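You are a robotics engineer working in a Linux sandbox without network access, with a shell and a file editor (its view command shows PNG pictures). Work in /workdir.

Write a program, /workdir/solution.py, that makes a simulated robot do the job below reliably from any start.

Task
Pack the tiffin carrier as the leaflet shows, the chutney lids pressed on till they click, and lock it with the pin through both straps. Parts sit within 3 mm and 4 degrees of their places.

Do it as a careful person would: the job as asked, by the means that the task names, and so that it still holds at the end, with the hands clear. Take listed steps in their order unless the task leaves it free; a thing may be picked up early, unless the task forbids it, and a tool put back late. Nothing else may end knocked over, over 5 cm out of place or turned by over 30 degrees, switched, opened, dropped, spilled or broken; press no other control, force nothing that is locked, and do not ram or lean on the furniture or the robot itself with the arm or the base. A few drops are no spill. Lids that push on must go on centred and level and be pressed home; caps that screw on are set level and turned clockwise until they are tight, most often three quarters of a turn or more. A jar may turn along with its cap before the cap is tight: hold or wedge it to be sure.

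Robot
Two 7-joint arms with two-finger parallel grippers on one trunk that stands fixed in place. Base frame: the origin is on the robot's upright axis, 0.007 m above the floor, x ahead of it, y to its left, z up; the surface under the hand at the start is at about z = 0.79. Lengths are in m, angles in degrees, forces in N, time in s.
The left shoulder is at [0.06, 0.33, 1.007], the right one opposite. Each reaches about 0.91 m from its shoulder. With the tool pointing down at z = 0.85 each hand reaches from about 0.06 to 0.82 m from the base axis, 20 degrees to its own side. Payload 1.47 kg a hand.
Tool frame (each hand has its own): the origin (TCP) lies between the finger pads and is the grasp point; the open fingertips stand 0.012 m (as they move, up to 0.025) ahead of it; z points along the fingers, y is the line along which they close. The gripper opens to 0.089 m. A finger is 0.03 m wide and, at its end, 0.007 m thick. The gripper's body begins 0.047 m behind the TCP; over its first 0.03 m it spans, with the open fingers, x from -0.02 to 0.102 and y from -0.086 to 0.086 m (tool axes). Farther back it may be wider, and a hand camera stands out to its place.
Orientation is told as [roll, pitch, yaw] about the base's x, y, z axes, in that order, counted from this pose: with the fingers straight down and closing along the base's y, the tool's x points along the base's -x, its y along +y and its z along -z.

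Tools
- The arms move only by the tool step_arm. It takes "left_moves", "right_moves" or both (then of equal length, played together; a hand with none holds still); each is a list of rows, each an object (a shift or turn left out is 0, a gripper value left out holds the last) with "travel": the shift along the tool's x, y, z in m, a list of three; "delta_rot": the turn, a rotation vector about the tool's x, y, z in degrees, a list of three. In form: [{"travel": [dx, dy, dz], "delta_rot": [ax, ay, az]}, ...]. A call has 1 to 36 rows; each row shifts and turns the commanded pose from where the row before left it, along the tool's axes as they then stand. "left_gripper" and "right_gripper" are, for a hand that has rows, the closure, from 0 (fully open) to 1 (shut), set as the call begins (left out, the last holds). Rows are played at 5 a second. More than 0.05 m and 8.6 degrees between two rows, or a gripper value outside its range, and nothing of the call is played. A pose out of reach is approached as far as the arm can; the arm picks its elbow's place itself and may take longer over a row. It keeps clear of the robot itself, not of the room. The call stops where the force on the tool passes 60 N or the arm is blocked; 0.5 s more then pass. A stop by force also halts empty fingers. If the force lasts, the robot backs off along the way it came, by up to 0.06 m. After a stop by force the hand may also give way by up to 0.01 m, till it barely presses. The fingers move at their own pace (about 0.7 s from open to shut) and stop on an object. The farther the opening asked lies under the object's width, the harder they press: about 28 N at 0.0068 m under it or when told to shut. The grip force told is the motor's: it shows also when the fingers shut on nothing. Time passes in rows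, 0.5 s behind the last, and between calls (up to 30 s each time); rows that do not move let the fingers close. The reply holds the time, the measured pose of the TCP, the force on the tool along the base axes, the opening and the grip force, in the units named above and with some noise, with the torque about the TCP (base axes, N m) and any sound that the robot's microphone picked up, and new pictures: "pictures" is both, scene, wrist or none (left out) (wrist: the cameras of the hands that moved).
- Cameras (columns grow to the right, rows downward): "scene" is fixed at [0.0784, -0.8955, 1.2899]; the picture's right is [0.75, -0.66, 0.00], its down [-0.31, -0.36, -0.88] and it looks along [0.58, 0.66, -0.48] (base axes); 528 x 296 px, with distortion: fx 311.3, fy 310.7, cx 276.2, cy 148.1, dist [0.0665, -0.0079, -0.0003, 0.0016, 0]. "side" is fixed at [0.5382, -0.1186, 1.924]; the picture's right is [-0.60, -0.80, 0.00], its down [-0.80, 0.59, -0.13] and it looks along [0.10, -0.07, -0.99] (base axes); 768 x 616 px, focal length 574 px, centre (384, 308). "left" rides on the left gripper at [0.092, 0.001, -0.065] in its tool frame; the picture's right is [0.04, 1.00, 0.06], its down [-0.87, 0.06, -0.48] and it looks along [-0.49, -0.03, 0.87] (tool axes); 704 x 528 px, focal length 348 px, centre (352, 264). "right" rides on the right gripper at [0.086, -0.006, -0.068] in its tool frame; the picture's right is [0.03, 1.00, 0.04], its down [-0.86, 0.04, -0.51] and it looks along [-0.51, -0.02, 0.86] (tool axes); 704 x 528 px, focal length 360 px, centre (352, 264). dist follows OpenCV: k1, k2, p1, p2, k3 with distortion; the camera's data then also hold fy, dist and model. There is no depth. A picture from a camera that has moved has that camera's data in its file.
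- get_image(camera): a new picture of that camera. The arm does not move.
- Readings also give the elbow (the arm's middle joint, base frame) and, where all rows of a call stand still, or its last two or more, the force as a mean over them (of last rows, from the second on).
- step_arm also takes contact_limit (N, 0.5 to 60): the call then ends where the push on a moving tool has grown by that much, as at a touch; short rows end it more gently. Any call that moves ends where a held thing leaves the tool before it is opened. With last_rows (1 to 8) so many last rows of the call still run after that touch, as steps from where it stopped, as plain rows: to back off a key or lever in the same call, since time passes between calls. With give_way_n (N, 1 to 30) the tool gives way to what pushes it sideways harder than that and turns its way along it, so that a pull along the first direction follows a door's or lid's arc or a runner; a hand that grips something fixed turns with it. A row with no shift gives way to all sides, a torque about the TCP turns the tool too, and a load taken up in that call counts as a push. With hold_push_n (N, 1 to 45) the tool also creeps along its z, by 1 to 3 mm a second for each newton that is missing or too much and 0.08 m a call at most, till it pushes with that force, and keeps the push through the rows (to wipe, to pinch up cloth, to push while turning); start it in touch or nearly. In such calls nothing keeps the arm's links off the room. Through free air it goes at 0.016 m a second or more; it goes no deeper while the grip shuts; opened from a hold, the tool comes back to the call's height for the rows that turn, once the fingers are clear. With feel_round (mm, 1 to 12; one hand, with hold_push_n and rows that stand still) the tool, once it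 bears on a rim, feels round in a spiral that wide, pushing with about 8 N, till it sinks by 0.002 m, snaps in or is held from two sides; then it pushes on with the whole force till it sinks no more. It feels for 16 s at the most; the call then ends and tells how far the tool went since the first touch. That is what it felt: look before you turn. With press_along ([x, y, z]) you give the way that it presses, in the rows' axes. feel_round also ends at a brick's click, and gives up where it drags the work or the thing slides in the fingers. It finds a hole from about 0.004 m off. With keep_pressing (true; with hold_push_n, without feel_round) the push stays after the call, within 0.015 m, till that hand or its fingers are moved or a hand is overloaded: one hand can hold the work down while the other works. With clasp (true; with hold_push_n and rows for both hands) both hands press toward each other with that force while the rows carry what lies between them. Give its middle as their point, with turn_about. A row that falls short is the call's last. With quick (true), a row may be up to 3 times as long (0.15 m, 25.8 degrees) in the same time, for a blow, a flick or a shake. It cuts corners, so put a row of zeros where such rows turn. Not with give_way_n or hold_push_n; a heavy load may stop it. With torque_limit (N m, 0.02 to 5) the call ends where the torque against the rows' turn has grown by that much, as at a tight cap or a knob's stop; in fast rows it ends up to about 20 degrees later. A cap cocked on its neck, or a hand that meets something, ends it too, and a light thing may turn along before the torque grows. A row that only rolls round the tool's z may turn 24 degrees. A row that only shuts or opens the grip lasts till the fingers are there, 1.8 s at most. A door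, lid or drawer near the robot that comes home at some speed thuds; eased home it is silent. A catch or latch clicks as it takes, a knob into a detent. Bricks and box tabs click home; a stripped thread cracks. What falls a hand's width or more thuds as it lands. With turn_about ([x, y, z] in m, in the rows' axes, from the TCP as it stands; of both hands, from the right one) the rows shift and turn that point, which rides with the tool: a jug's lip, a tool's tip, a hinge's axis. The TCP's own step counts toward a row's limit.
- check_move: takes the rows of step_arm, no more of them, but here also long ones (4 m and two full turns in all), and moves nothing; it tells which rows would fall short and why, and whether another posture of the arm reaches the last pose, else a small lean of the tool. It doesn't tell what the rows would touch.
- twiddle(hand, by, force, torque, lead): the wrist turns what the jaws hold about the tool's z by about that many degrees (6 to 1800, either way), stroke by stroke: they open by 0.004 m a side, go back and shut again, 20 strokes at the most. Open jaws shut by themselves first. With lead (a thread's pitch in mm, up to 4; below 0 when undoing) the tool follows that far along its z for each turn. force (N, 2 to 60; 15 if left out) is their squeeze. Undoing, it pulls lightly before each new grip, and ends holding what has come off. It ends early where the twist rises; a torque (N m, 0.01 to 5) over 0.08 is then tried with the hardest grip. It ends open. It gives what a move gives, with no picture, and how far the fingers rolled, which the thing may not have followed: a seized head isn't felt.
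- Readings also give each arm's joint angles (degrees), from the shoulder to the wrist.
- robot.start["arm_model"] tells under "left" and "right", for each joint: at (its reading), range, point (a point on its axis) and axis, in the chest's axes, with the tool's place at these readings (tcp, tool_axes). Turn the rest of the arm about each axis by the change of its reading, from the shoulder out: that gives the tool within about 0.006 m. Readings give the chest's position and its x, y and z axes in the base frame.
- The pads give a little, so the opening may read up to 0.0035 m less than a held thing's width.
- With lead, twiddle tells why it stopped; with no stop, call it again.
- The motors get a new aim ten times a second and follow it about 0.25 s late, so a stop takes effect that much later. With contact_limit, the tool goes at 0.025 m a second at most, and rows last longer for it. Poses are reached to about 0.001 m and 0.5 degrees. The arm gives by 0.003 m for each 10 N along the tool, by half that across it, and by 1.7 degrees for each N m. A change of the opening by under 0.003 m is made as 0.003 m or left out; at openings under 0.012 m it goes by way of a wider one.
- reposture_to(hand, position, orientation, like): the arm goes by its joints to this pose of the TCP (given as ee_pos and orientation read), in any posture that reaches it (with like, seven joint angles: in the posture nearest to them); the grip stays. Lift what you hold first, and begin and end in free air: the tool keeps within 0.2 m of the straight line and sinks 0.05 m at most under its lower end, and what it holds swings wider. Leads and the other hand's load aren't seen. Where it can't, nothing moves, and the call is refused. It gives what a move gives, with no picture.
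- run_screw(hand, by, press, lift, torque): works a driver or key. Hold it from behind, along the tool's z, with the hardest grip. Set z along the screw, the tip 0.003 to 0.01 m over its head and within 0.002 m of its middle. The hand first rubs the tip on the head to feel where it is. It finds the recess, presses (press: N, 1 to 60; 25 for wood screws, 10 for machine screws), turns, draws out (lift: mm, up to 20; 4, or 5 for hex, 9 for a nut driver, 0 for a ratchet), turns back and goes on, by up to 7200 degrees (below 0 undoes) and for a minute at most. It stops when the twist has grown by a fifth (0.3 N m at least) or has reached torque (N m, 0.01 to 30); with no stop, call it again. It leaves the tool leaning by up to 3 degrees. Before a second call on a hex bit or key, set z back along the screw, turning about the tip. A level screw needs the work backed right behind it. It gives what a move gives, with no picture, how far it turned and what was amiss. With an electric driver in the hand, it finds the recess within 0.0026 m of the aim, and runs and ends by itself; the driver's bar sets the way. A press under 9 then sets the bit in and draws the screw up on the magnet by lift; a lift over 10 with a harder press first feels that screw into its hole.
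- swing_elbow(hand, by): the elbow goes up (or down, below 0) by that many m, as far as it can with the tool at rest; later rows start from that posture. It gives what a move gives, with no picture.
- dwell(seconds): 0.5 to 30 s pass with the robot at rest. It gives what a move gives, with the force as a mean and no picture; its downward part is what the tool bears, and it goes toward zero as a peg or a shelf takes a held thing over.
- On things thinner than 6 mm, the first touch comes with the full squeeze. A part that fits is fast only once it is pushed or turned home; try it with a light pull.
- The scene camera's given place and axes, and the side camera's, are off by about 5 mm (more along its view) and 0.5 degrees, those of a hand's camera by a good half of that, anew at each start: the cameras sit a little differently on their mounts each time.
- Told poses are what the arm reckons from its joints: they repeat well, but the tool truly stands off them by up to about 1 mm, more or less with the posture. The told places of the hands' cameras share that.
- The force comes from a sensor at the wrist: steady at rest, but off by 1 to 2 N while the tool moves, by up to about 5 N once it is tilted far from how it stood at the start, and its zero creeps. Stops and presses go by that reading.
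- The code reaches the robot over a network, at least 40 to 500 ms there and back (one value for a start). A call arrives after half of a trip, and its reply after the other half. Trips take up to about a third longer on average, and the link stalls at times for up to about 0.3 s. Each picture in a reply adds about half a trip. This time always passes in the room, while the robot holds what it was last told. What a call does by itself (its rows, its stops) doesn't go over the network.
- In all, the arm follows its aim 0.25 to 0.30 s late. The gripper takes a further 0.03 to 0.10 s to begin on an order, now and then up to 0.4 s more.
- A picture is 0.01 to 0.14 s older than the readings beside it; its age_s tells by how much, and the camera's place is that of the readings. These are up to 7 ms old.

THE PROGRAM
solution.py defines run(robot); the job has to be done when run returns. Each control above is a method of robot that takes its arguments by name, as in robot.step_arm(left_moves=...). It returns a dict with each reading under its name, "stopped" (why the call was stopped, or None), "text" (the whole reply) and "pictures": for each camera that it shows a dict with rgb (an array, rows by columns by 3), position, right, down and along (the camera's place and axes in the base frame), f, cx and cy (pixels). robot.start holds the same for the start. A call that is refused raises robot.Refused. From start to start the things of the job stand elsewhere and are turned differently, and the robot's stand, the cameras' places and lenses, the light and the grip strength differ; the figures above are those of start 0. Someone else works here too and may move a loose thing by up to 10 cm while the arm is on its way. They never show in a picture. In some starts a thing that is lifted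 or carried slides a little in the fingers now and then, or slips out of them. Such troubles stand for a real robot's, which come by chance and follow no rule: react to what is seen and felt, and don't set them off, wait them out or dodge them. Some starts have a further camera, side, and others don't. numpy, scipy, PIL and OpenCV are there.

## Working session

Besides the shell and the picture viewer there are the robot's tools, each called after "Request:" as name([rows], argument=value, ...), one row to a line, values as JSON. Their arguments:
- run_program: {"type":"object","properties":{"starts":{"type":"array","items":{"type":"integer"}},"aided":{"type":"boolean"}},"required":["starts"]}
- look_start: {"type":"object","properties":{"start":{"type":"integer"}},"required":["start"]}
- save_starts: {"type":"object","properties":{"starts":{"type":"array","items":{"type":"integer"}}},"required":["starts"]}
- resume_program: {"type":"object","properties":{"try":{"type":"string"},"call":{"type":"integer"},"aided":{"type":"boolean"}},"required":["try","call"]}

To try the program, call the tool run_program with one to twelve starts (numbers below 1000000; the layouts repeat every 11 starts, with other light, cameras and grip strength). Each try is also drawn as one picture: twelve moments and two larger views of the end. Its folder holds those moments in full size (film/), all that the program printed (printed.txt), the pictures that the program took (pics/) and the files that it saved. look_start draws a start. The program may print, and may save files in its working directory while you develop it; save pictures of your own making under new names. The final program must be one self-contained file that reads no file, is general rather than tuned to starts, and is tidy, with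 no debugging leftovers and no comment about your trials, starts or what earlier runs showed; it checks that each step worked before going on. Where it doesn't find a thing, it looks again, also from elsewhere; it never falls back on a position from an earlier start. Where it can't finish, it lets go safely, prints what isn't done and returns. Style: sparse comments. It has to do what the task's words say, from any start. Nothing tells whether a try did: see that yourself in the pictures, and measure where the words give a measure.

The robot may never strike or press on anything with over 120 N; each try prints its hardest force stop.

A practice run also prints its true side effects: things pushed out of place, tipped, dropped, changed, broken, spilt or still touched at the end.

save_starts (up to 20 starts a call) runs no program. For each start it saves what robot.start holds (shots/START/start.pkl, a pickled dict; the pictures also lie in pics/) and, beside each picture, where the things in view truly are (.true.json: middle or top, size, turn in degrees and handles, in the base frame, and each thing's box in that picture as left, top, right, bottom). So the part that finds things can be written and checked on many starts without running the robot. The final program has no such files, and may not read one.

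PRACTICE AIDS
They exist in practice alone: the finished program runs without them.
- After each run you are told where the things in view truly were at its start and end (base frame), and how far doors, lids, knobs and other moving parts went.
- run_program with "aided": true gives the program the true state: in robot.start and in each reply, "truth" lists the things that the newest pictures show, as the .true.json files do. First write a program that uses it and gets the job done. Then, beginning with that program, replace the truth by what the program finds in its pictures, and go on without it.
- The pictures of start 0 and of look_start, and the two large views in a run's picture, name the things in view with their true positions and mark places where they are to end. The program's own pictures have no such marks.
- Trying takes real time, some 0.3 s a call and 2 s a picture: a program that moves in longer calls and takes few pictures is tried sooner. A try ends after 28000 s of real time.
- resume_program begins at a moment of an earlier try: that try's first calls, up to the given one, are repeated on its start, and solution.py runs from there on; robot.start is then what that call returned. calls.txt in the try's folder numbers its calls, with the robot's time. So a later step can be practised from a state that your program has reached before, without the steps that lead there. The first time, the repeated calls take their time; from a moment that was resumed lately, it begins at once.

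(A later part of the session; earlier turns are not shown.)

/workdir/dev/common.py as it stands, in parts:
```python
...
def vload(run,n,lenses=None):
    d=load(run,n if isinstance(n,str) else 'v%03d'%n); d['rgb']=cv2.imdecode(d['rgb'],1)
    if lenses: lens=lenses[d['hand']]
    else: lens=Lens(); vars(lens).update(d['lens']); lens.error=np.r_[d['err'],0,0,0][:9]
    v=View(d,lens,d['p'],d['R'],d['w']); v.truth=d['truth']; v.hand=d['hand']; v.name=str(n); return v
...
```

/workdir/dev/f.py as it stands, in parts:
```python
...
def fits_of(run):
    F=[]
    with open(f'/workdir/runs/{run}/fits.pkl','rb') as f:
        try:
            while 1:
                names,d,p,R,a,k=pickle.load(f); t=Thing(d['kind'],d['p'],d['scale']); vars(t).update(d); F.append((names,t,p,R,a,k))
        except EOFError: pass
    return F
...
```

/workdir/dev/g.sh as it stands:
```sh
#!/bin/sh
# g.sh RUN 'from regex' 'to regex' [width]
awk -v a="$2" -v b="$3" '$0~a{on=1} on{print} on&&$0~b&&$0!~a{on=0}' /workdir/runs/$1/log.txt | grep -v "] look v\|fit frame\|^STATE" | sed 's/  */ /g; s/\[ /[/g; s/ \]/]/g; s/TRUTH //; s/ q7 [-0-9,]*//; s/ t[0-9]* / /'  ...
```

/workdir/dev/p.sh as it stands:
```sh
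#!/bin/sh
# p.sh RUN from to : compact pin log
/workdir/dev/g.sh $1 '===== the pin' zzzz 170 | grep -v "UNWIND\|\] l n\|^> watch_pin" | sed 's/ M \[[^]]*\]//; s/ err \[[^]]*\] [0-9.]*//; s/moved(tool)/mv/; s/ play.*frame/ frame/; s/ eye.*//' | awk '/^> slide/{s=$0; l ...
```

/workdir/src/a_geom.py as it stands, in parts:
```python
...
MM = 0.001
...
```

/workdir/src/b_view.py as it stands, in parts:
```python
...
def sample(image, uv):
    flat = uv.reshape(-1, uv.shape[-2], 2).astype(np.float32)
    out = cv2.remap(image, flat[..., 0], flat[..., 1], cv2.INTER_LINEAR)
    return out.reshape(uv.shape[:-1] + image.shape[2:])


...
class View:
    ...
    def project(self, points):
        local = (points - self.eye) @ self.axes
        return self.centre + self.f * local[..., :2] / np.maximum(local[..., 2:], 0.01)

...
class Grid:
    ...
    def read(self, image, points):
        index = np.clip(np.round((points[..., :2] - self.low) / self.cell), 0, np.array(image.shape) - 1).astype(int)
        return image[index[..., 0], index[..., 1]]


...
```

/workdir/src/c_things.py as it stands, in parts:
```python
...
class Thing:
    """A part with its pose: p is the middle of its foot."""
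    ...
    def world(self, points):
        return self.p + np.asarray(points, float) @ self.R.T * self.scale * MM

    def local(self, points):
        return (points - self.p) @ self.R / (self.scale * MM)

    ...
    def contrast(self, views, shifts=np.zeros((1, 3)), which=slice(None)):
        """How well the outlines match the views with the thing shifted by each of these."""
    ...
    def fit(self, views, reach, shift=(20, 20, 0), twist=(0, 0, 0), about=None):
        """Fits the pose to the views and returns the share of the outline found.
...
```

```bash
cd /workdir && python dev/f.py 016_start3 88 91 016_start1 106 109 015_start2 101 104; grep -h "load pin" runs/016_start{5,6,7,8,9,10}/log.txt | sed 's/  */ /g; s/\[ /[/g; s/ \]/]/g; s/TRUTH //; s/moved(tool)//' | awk 'NR%3==1' | cut -c10-120 | head -24
```

```text
 [0.98, 1.0, 0.74, 0.73]  [-0.2 -0.2 -0.6] [0. -0. 0.] d [0.2 -0.6 1.2] tilt 0.4/0 v108
 [0.72, 0.72, 0.64, 0.62]  [0. -0.1 -0.8] [0. 0.1 0.1] d [0.9 -1.1 2.3] tilt 0.1/1 v115
 [0.76, 0.76, 0.68, 0.68]  [0.1 -0.1 -0.5] [0.1 0.3 -0.] d [0.7 2.8 4.] tilt 0.5/31 v121
 [0.95, 0.95, 0.97, 0.78]  [0.2 0.1 1.2] [-0. 0.1 -0.3] d [0.3 -1.1 -0.3] tilt 0.2/1 v106
 [0.81, 0.81, 0.76, 0.6]  [0.3 -0.3 -0.1] [-0. 0.4 -0.2] d [0.3 -0.2 2.7] tilt 1.4/1 v109
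 [1.0, 1.0, 0.54, 0.66]  [-0.3 -0.4 0.6] [0. -0.1 0.] d [-0.1 -0.7 -0.4] tilt 0.2/1 v092
 [0.98, 0.98, 0.98, 0.81]  [0.5 -0.1 -1.1] [-0.1 0.7 -0.1] d [-0.5 0.7 2.7] tilt 0.8/1 v097
 [0.88, 0.88, 0.85, 0.62]  [-0.5 -0.3 0.6] [0. -0.2 0.6] d [0.8 -0.7 -0.8] tilt 0.4/1 v094
 [0.9, 0.88, 0.7, 0.6]  [-0.2 -0.5 -0.3] [-0. -0. 0.2] d [0.4 -0.6 -0.2] tilt 0.9/0 v097
 [0.93, 0.93, 0.71, 0.67]  [-0.3 0.2 -0.3] [-0.1 0.1 0.5] d [1.1 -0.1 -0.6] tilt 0.7/1 v100
 [0.95, 0.95, 0.78, 0.66]  [0.1 0. 0.3] [-0. 0.1 -0.1] d [-0.1 3.9 3.] tilt 0.3/4 v106
 [0.98, 0.98, 0.84, 0.73]  [-0.3 0.6 -0.2] [0. 0.2 -0.3] d [-0.6 1.1 -0.3] tilt 0.2/0 v101
 [0.9, 0.9, 0.76, 0.52]  [0.1 1.2 -0.3] [0. -0. -0.5] d [-0.8 0.4 -1.1] tilt 0.8/1 v110
 [0.96, 0.96, 0.82, 0.84]  [-0.1 1.1 -0.3] [-0. 0.1 0.1] d [-0.6 0.3 -0.] tilt 0.1/0 v128
 [0.94, 0.78, 0.76, 0.71]  [-0.6 1. -0.8] [0. -0.7 -0.5] d [-0. 0. 2.2] tilt 0.4/1 v137
 [0.88, 0.88, 0.68, 0.69]  [0.4 0.9 -0.5] [-0.1 -0.1 -0.2] d [-0.5 -0.3 2.3] tilt 0.2/2 v140
 [0.92, 0.92, 0.79, 0.78]  [-0.6 0.3 -0.6] [0. -0.2 -0.1] d [0.3 0. -0.7] tilt 0.3/0 v143
 [0.8, 0.82, 0.7, 0.72]  [-0.1 -0.3 -0.2] [-0. -0. 0.2] d [-0.1 -0.7 -0.8] tilt 0.6/1 v146
 [0.96, 0.96, 0.78, 0.72]  [0.1 1.1 -0.5] [-0. 0.3 0.] d [-0.5 0.2 -0.9] tilt 0.4/1 v162
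 [1.0, 1.0, 0.8, 0.82]  [-0.3 1.4 -0.8] [0. -0.3 -0.2] d [-0.1 0.9 0.2] tilt 1.3/1 v171
 [0.96, 0.96, 0.75, 0.73]  [0.5 0.7 0.2] [-0. 0.1 -0.3] d [-0.9 -0.8 -1.6] tilt 0.3/0 v188
 [0.88, 0.92, 0.61, 0.63]  [-0.2 0.8 0.8] [0. -0.6 -0.1] d [-0.7 -0.6 -1.4] tilt 0.3/1 v195
 [0.82, 0.8, 0.6, 0.6]  [-0.2 0.4 0.1] [-0.1 0.1 -0.] d [-0.4 -1.5 -1.9] tilt 0.9/1 v198
 [0.84, 0.86, 0.62, 0.58]  [-0.2 -0.4 0.2] [-0.1 0. -0.] d [-0.7 -0.3 -0.3] tilt 0.9/1 v201
```

View /workdir/v/a.png

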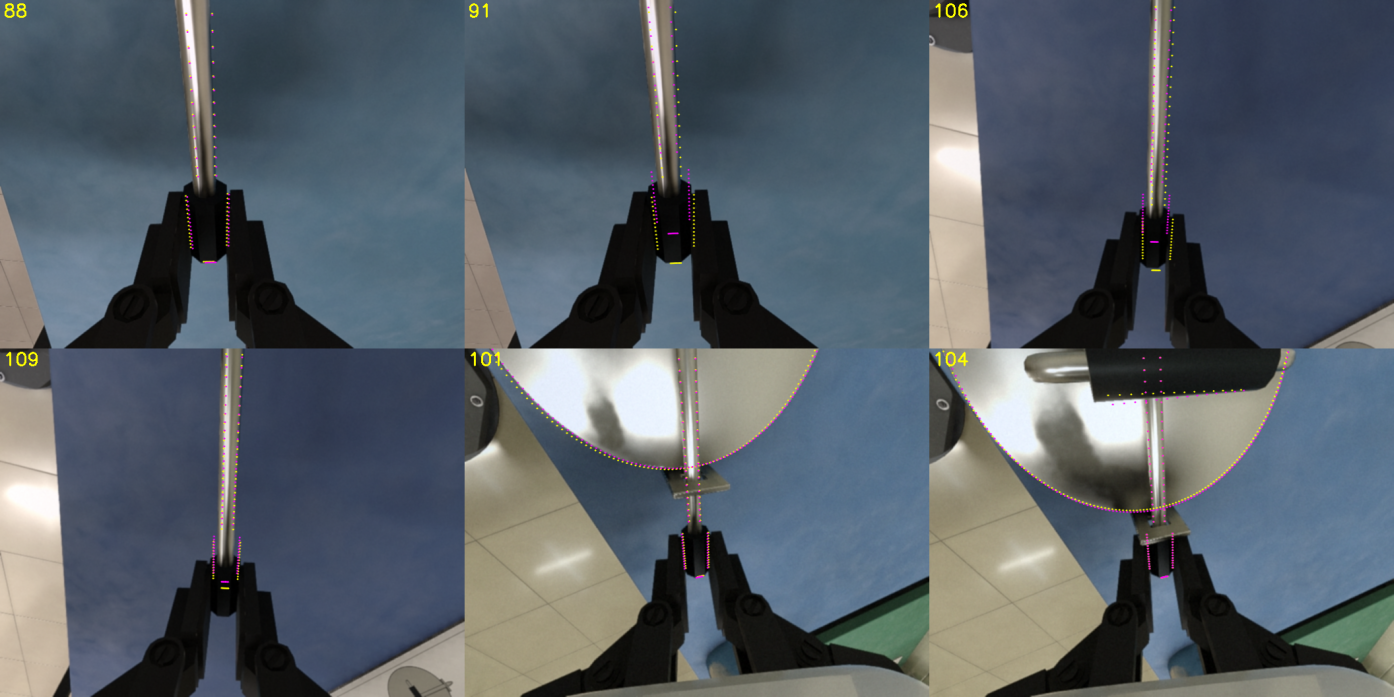

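```bash
cd /workdir && for s in 5 8; do echo S$s; dev/p.sh 016_start$s 14 70 | grep -v "load pin" | sed 's/\[[0-9]*\] //g; s/ w [0-9./]*//; s/moved//; s/right//; s/solid//' | cut -c1-110 | head -30; done
```

```text
S5
> thread 
 down v109 [0.76] frame 0.79 d [0. 0.2 0.6] yaw -89.2 -89.0
 fit pin  0.95  [-0.4 -0. 0.1] [0.2 0. -0.2] d [0. -1.6 1.5] tilt 0.5/0 v110
> slide  131 [0. 0. 0.] -> r n3 [0.6146 -0.2155 0.8249] F [0. 0.3 0.5] 1.8 
 down v112 [0.79] frame 0.81 d [-0.3 0.1 0.6] yaw -89.2 -89.0
 fit pin  0.86  [-0.2 -0. 0.1] [0. 0. -0.2] d [-0.2 -1.3 0.8] tilt 0.3/1 v113
> slide  22 [0. 0. 0.] -> r n6 [0.6126 -0.1058 0.8253] F [0.4 0.1 -0.7] 1.8 
 fit lid  0.76  [0.7 -0.3 0.] [0. 0. -0.] d [0.4 -0.6 -0.2] tilt 0.0/0 v114
> slide  7 [0. 0. 0.] -> r n4 [0.6131 -0.0919 0.8252] F [-0.1 0. -0.6] 1.8 
 fit lid  0.74  [-0.7 0.4 0.] [0. 0. 0.4] d [0.6 -0.7 -0.2] tilt 0.0/0 v115
> slide  0 [0. 0. 0.] -> r n2 [0.6138 -0.0848 0.8252] F [0.5 0.1 -0.3] 1.8 
 fit lid  0.72  [-0.9 0.7 0.] [0. 0. -0.2] d [0.7 -0.5 -0.2] tilt 0.0/0 v116
 r n0 [0.6138 -0.0851 0.8251] F [0.4 -0. 0.] 
 r n4 [0.6135 -0.0849 0.8703] F [-0.2 0.3 0.1] 
> in_place pin 2.3500
 r n11 [0.576 -0.0623 0.949] F [0.3 0.5 0.3] 
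 down v117 [0.91] frame 0.74 d [-0.8 -0.2 0.6] yaw -89.6 -89.0
 fit pin any 0.86  [1.3 1.3 0.] [0. 0. 0.] d [0.2 0.8 2.7] tilt 0.0/32 v117
< in_place False
> pick pin ( tilt0 ([0.6142 -0.0793 0.8057] )) 0
 r n10 [0.6141 -0.0828 0.9054] F [0.2 0.5 -0.6] 
 fit pin any 0.77  [-0.7 1.1 0.] [0. 0. 0.3] d [0.1 1.4 2.7] tilt 0.0/32 v118
 r n6 [0.6151 -0.0823 0.8428] F [0.2 0.6 0.1] 
 fit pin any 0.76  [-0.2 0.8 0.] [0. 0. 0.] d [-0. 2.2 2.7] tilt 0.0/32 v119
 fit pin any 0.76  [-0.2 1.3 0.] [0. 0. -0.5] d [0.1 2.2 2.7] tilt 0.0/32 v119
 r n1 [0.6141 -0.0815 0.8251] F [0.1 0.3 0.3] 3 
 r n0 [0.614 -0.0815 0.8251] F [-0.4 0.4 0.1] 
 r n1 [0.614 -0.0815 0.8251] F [-0.7 0.5 0.2] 
< pick 
> thread 
S8
> thread 
 down v089 [0.82] frame 0.87 d [-1. 0.2 -0.4] yaw -89.6 -90.0
 fit pin  0.97  [0.1 -0. 0.6] [0.1 0. 0.1] d [-0.3 -0.4 0.6] tilt 0.1/0 v090
> slide  131 [0. 0. 0.] -> r n7 [0.5511 -0.2222 0.9336] F [-0.3 -0.4 -0.9] 1.8 
 down v092 [0.75] frame 0.87 d [-0.3 0.2 -0.4] yaw -89.4 -90.0
 fit pin  0.93  [0.1 0. 0.6] [-0. -0. 0.] d [0.3 -0.2 0.1] tilt 0.1/0 v093
> slide  22 [0. 0. 0.] -> r n7 [0.5519 -0.0875 0.9326] F [-0.3 -0.4 -0.8] 1.8 
 fit lid  0.77  [-0.6 -0.3 0.] [0. 0. 0.] d [0.5 -0.8 -1.6] tilt 0.0/0 v094
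> slide  7 [0. 0. 0.] -> r n5 [0.5517 -0.0805 0.9334] F [-0.3 -0.4 -0.9] 1.8 TOUCH 
 fit lid  0.73  [0.3 -0.7 0.] [0. 0. 0.] d [0.3 -0.4 -0.6] tilt 0.0/0 v095
> slide  7 [0. 0. 0.] -> r n6 [0.5527 -0.0855 0.9339] F [-0.3 -0.2 -1.6] 1.8 TOUCH 
 fit lid  0.77  [-0.9 0.3 0.] [0. 0. 0.] d [0.5 -0.6 -1.6] tilt 0.0/0 v096
> slide  7 [0. 1. 0.] -> r n7 [0.5527 -0.0969 0.9332] F [0.2 0.2 -3.3] 1.8 TOUCH 
 fit lid  0.85  [-0.6 0.6 0.] [0. 0. 0.] d [-0.1 -0.5 -1.6] tilt 0.0/0 v097
> slide  22 [-0. -1. -0.] -> r n5 [0.5529 -0.0892 0.9345] F [-0.5 0.2 -3.8] 1.8 TOUCH 
 fit lid  0.72  [0. -0.6 0.] [0. 0. 0.] d [-0. -0.1 -1.6] tilt 0.0/0 v098
> slide  7 [-0. -1. -0.] -> r n3 [0.5534 -0.082 0.9344] F [-0.4 -1.1 -3.3] 1.8 TOUCH 
 fit lid  0.71  [-0.2 -0.5 0.] [0. 0. 0.] d [0.8 -0.6 -1.6] tilt 0.0/0 v099
> slide  0 [-0. -1. -0.] -> r n3 [0.5536 -0.0799 0.9342] F [-0.6 -0.6 -2.4] 1.8 TOUCH 
 fit lid  0.68  [-0.9 0.5 0.] [0. 0. 0.] d [-0.2 -0.7 -1.6] tilt 0.0/0 v100
> slide  0 [0. 0. 1.] -> r n5 [0.5537 -0.0729 0.9336] F [-0.2 -0.3 -0.6] 1.8 
 fit lid  0.66  [-1.6 0.8 0.] [0. 0. 0.] d [0.2 -0.8 -1.6] tilt 0.0/0 v101
 r n0 [0.5536 -0.0732 0.9325] F [-0.2 -0.4 -0.4] 
 r n3 [0.5529 -0.0732 0.9773] F [-0.3 -0.4 -0.5] 
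> in_place pin 2.3500
 r n14 [0.5606 -0.05 1.1161] F [-0.1 -0.4 -0.1] 
 down v102 [0.91] frame 0.82 d [-0.7 0.2 -0.4] yaw -88.2 -88.0
 fit pin any 0.66  [0.9 1.8 0.] [0. 0. 0.] d [1.3 1.7 2.1] tilt 0.0/4 v102
< in_place False
> pick pin ( tilt0 ([0.5532 -0.0694 0.9161] )) 0
```

```bash
cd /workdir && dev/p.sh 016_start9 14 110 | grep -v "load pin\|\] r n.*F.*[0-9] $\|^>.*hands\|^> look" | grep "slide\|fit\|SNAG\|down" | sed 's/\[[0-9]*\] //g; s/ w [0-9./]*//; s/moved//; s/right//; s/solid//' | cut -c1-110 | head -42
```

```text
 down v096 [0.75] frame 0.84 d [-1.2 -0.9 0.1] yaw -89.7 -90.0
 fit pin  1.00  [-0.9 -0. -0.2] [-0.7 -0. -0.1] d [-1. 1. -1.2] tilt 0.8/1 v097
 down v099 [0.78] frame 0.83 d [-1.1 -1.2 0.1] yaw -89.8 -90.0
 fit pin  0.98  [-1. -0. -0.4] [-0.3 -0. -0.1] d [-0.7 1.1 -1.3] tilt 0.5/0 v100
> slide  22 [0. 0. 0.] -> r n6 [0.5814 -0.2791 0.8394] F [-0.5 0. -0.6] 1.8 TOUCH 
 down v102 [0.76] frame 0.84 d [-1.1 -1. 0.1] yaw -89.8 -90.0
 fit pin  0.86  [-0.5 -0. -0.3] [0.1 -0. -0.5] d [-1.5 1.2 -0.5] tilt 0.2/0 v103
> slide  22 [0. 0. 0.] -> r n6 [0.5808 -0.2814 0.8397] F [-0.9 0.7 -4.5] 1.8 TOUCH 
 down v105 [0.77] frame 0.83 d [-1.3 -1.1 0.1] yaw -88.9 -89.0
 fit pin  0.86  [-1.2 -0. -0.3] [-0.5 0. -0.2] d [-1.4 1.1 -1.2] tilt 0.5/0 v106
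> slide  22 [0. 1. 0.] -> r n6 [0.5845 -0.2356 0.8401] F [-0.3 0.7 -3.1] 1.8 TOUCH 
 down v108 [0.79] frame 0.92 d [-0.8 0.4 0.1] yaw -88.6 -89.0
 fit pin  0.49  [-0.9 -0.1 -0.4] [-2.1 -0. -0.3] d [-0.6 0.2 -0.8] tilt 1.2/1 v109
> slide  22 [-0. -1. -0.] -> r n6 [0.5846 -0.2072 0.8391] F [-0.5 0. -2.] 1.8 TOUCH 
 down v111 [0.88] frame 0.97 d [-5.5 -0.3 0.1] yaw -91.7 -88.0
 fit pin  0.12  [2.2 -0. 0.5] [2.9 0.1 -0.1] d [1.5 0.3 3.4] tilt 2.1/1 v112
< SNAG watch_pin the pin is not to be seen in the hand
< SNAG thread the pin is not to be seen in the hand
< SNAG lock the pin is not to be seen in the hand
> put_down  ([0.6978 -0.4885 0.7203] )
 down v122 [0.81] frame 0.96 d [-0.3 0. 0.1] yaw -90.7 -91.0
 fit pin  0.90  [0.5 3.4 0.] [0. -0. -0.] d [-0.2 0.6 -0.1] tilt 1.0/1 v123
 fit pin  0.86  [0.1 -0.4 0.] [0. 0. 0.] d [-0.1 0.2 -0.1] tilt 1.0/1 v124
 fit pin  0.86  [0.6 1.6 0.] [0. -0. -0.] d [-0.1 0.2 -0.1] tilt 1.0/1 v124
 down v126 [0.78] frame 0.83 d [-0.8 -0.6 0.1] yaw -90.7 -91.0
 fit pin  1.00  [-1.1 0. -0.3] [-0.5 0. -0.1] d [-1.2 -0. -1.1] tilt 0.5/0 v127
 down v129 [0.77] frame 0.81 d [-1. -0.6 0.1] yaw -90.7 -91.0
 fit pin  1.00  [-0.6 0. -0.2] [-0.4 0. -0.1] d [-1.1 1.3 -0.8] tilt 0.3/0 v130
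> slide  22 [0. 0. 0.] -> r n6 [0.5772 -0.293 0.8392] F [-0.3 0.4 -1.6] 1.8 TOUCH 
 down v132 [0.78] frame 0.85 d [-0.8 -0.6 0.1] yaw -90.7 -91.0
 fit pin  0.88  [-1.2 0. -0.1] [-0.4 0. 0.4] d [-1.6 0.8 -1.] tilt 0.4/1 v133
> slide  22 [0. 0. 0.] -> r n6 [0.5775 -0.2852 0.8399] F [-0.4 0. -4.2] 1.8 TOUCH 
 down v135 [0.92] frame 0.93 d [-1. -0.4 0.1] yaw -90.5 -91.0
 fit pin  0.79  [-1. -0. -0.2] [-0.5 0. -0.1] d [-0.8 0.7 -1.8] tilt 0.7/0 v136
 fit lid  0.88  [-0.6 0.8 0.] [0. 0. 0.] d [0.2 0.1 -1.2] tilt 0.0/0 v137
 fit lid  0.81  [-0.5 0.4 0.] [0. 0. 0.] d [-0.3 -1. -1.2] tilt 0.0/0 v138
> slide  0 [0. 1. 0.] -> r n2 [0.5796 -0.1645 0.8395] F [0. 0.8 -3.2] 1.8 TOUCH 
 fit lid  0.82  [-0.8 0.9 0.] [0. 0. 1.1] d [-0.1 0.5 -1.2] tilt 0.0/0 v139
> slide  0 [-0. -1. -0.] -> r n4 [0.579 -0.1718 0.8403] F [0.1 0.4 -2.2] 1.8 TOUCH 
 fit lid  0.83  [-0.6 1. 0.] [0. 0. 0.] d [0.3 -0.1 -1.2] tilt 0.0/0 v140
> slide  7 [0. 0. 1.] -> r n5 [0.5799 -0.1699 0.84] F [0.5 0.3 0.5] 1.8 TOUCH 
 fit lid  0.84  [0.1 0.2 0.] [0. 0. 0.] d [-0.1 0.6 -1.2] tilt 0.0/0 v141
```

```bash
cd /workdir && cat > /tmp/t.py <<'EOF'
import sys; sys.argv=['x']; __name__='x'
exec(open('/workdir/dev/f.py').read())
ims=[]
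for run in ['015_start0','015_start2']+['016_start%d'%k for k in (5,6,7,8,9,10)]:
    F=fits_of(run); L=open(f'/workdir/runs/{run}/log.txt').read()
    import re
    n=re.findall(r'in_place \[\d+\] pin.*?down (v\d+)',L,re.S)[0]
    v=vload(run,n); fr=[f[1] for f in F if f[0]==[n] and f[1].kind=='frame']; fr=max(fr,key=lambda t:t.contrast([v])[0])
    T={u['name']:u for u in v.truth}
    rel=(np.array(T['locking pin']['centre'])-T['tiffin frame']['centre'])@fr.R/fr.scale/MM
    xs=np.arange(-90,105,.25); ys=np.arange(-11,11,.25)
    P=np.stack(np.broadcast_arrays(xs[None],ys[:,None],95.8),-1)
    im=np.clip(sample(v.rgb,v.project(fr.world(P)))[...,::-1]*1.3,0,255).astype(np.uint8).copy()
    for x in (rel[0]-85.5,rel[0]+59.5,rel[0]+85.5): im[:12,int((x+90)*4)]=(0,255,255); im[-12:,int((x+90)*4)]=(0,255,255)
    ims.append(im); print(run,n,round(fr.scale,3),(rel+[0,0,55.2]).round(1),np.round(np.array(T['locking pin']['size'])/fr.scale*1e3,1),fr.local(v.eye).round())
cv2.imwrite('/workdir/v/a.png',cv2.resize(np.vstack(ims),None,fx=1.5,fy=1.2))
EOF
python /tmp/t.py
```

```text
Traceback (most recent call last):
  File "/tmp/t.py", line 8, in <module>
    v=vload(run,n); fr=[f[1] for f in F if f[0]==[n] and f[1].kind=='frame']; fr=max(fr,key=lambda t:t.contrast([v])[0])
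                                                                                 ~~~^^^^^^^^^^^^^^^^^^^^^^^^^^^^^^^^^^^^
ValueError: max() iterable argument is empty
```

View /workdir/v/a.png

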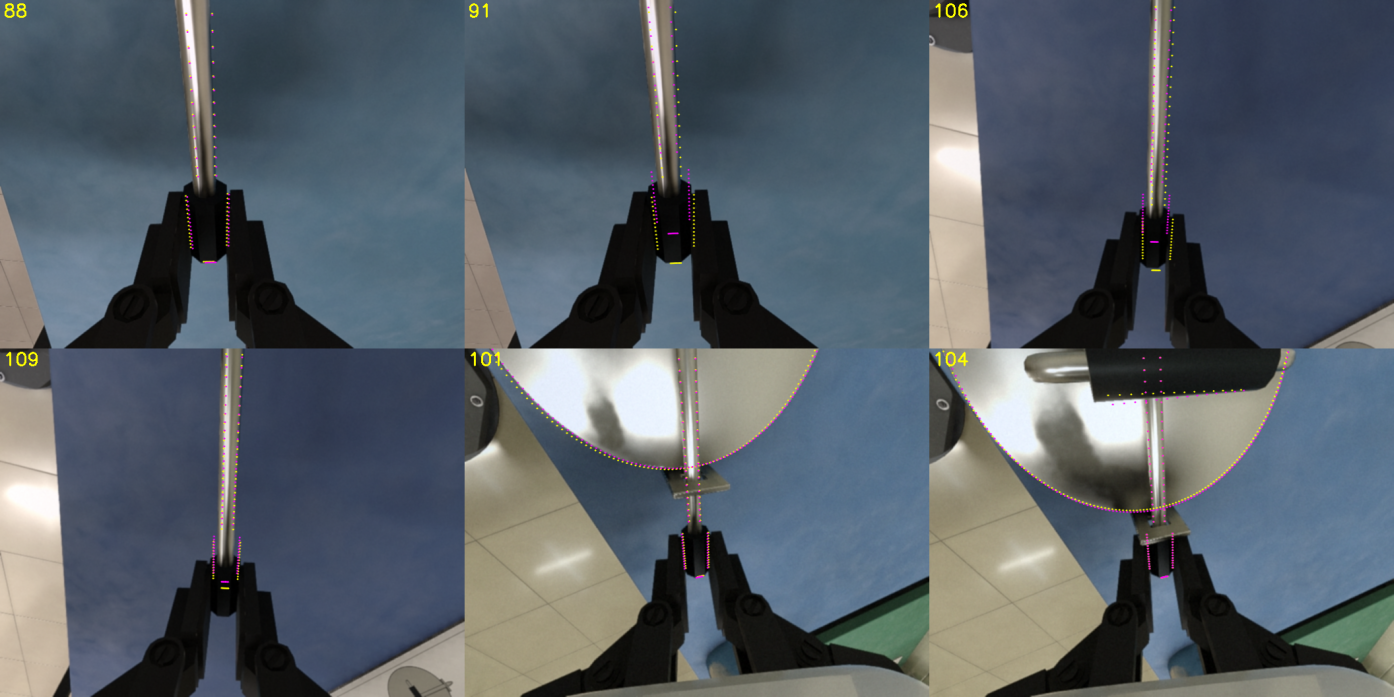

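```bash
cd /workdir && cat > /tmp/t.py <<'EOF'
import sys,re; sys.argv=['x']; __name__='x'
exec(open('/workdir/dev/f.py').read())
ims=[]; CASES=[]
for run in ['015_start0','015_start2']+['016_start%d'%k for k in (5,6,7,8,9,10)]:
    F=fits_of(run); L=open(f'/workdir/runs/{run}/log.txt').read()
    n=re.findall(r'in_place \[\d+\] pin.*?down (v\d+)',L,re.S)[0]
    v=vload(run,n); T={u['name']:u for u in v.truth}
    s=F[-1][1].scale; u=T['tiffin frame']; fr=Thing('frame',np.r_[u['centre'][:2],u['foot_top_z'][0]],s,u['yaw']); fr.filled=90
    fr.fit([v],2,(4,4,0),(0,0,4))
    rel=(np.array(T['locking pin']['centre'])-T['tiffin frame']['centre'])@fr.R/fr.scale/MM
    CASES.append((run,v,fr,rel))
    xs=np.arange(-90,105,.25); ys=np.arange(-11,11,.25)
    P=np.stack(np.broadcast_arrays(xs[None],ys[:,None],95.8),-1)
    im=np.clip(sample(v.rgb,v.project(fr.world(P)))[...,::-1]*1.3,0,255).astype(np.uint8).copy()
    for x in (rel[0]-85.5,rel[0]+59.5,rel[0]+85.5): im[:12,int((x+90)*4)]=(0,255,255); im[-12:,int((x+90)*4)]=(0,255,255)
    ims.append(im); print(run,n,round(fr.scale,3),(rel+[0,0,55.2]).round(1),np.round(np.array(T['locking pin']['size'])/fr.scale*1e3,1),fr.local(v.eye).round())
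cv2.imwrite('/workdir/v/a.png',cv2.resize(np.vstack(ims),None,fx=1.5,fy=1.2))
EOF
python /tmp/t.py
```

```text
015_start0 v155 1.296 [ 9.3  0.6 96.1] [170.5  13.1  13.1] [ 14.   0. 331.]
015_start2 v105 1.016 [ 8.9 -1.  96.5] [170.3  12.8  12.8] [  4. -16. 332.]
016_start5 v117 1.009 [ 7.9  0.9 95.8] [170.4  12.9  12.9] [  3.   8. 332.]
016_start6 v111 0.997 [ 9.  -0.3 95.3] [170.5  13.   13. ] [-10.  -9. 283.]
016_start7 v098 1.063 [ 8.5  1.  95.6] [170.3  13.2  13.2] [ -5.  -3. 331.]
016_start8 v102 1.228 [ 6.5 -1.  95.9] [171.  13.  13.] [ 16. -23. 330.]
016_start9 v202 1.093 [ 6.4  0.8 95.5] [171.1  12.8  12.8] [-14.  -3. 283.]
016_start10 v108 1.133 [ 8.8  0.9 95.8] [170.4  13.2  13.2] [  1.   3. 331.]
```

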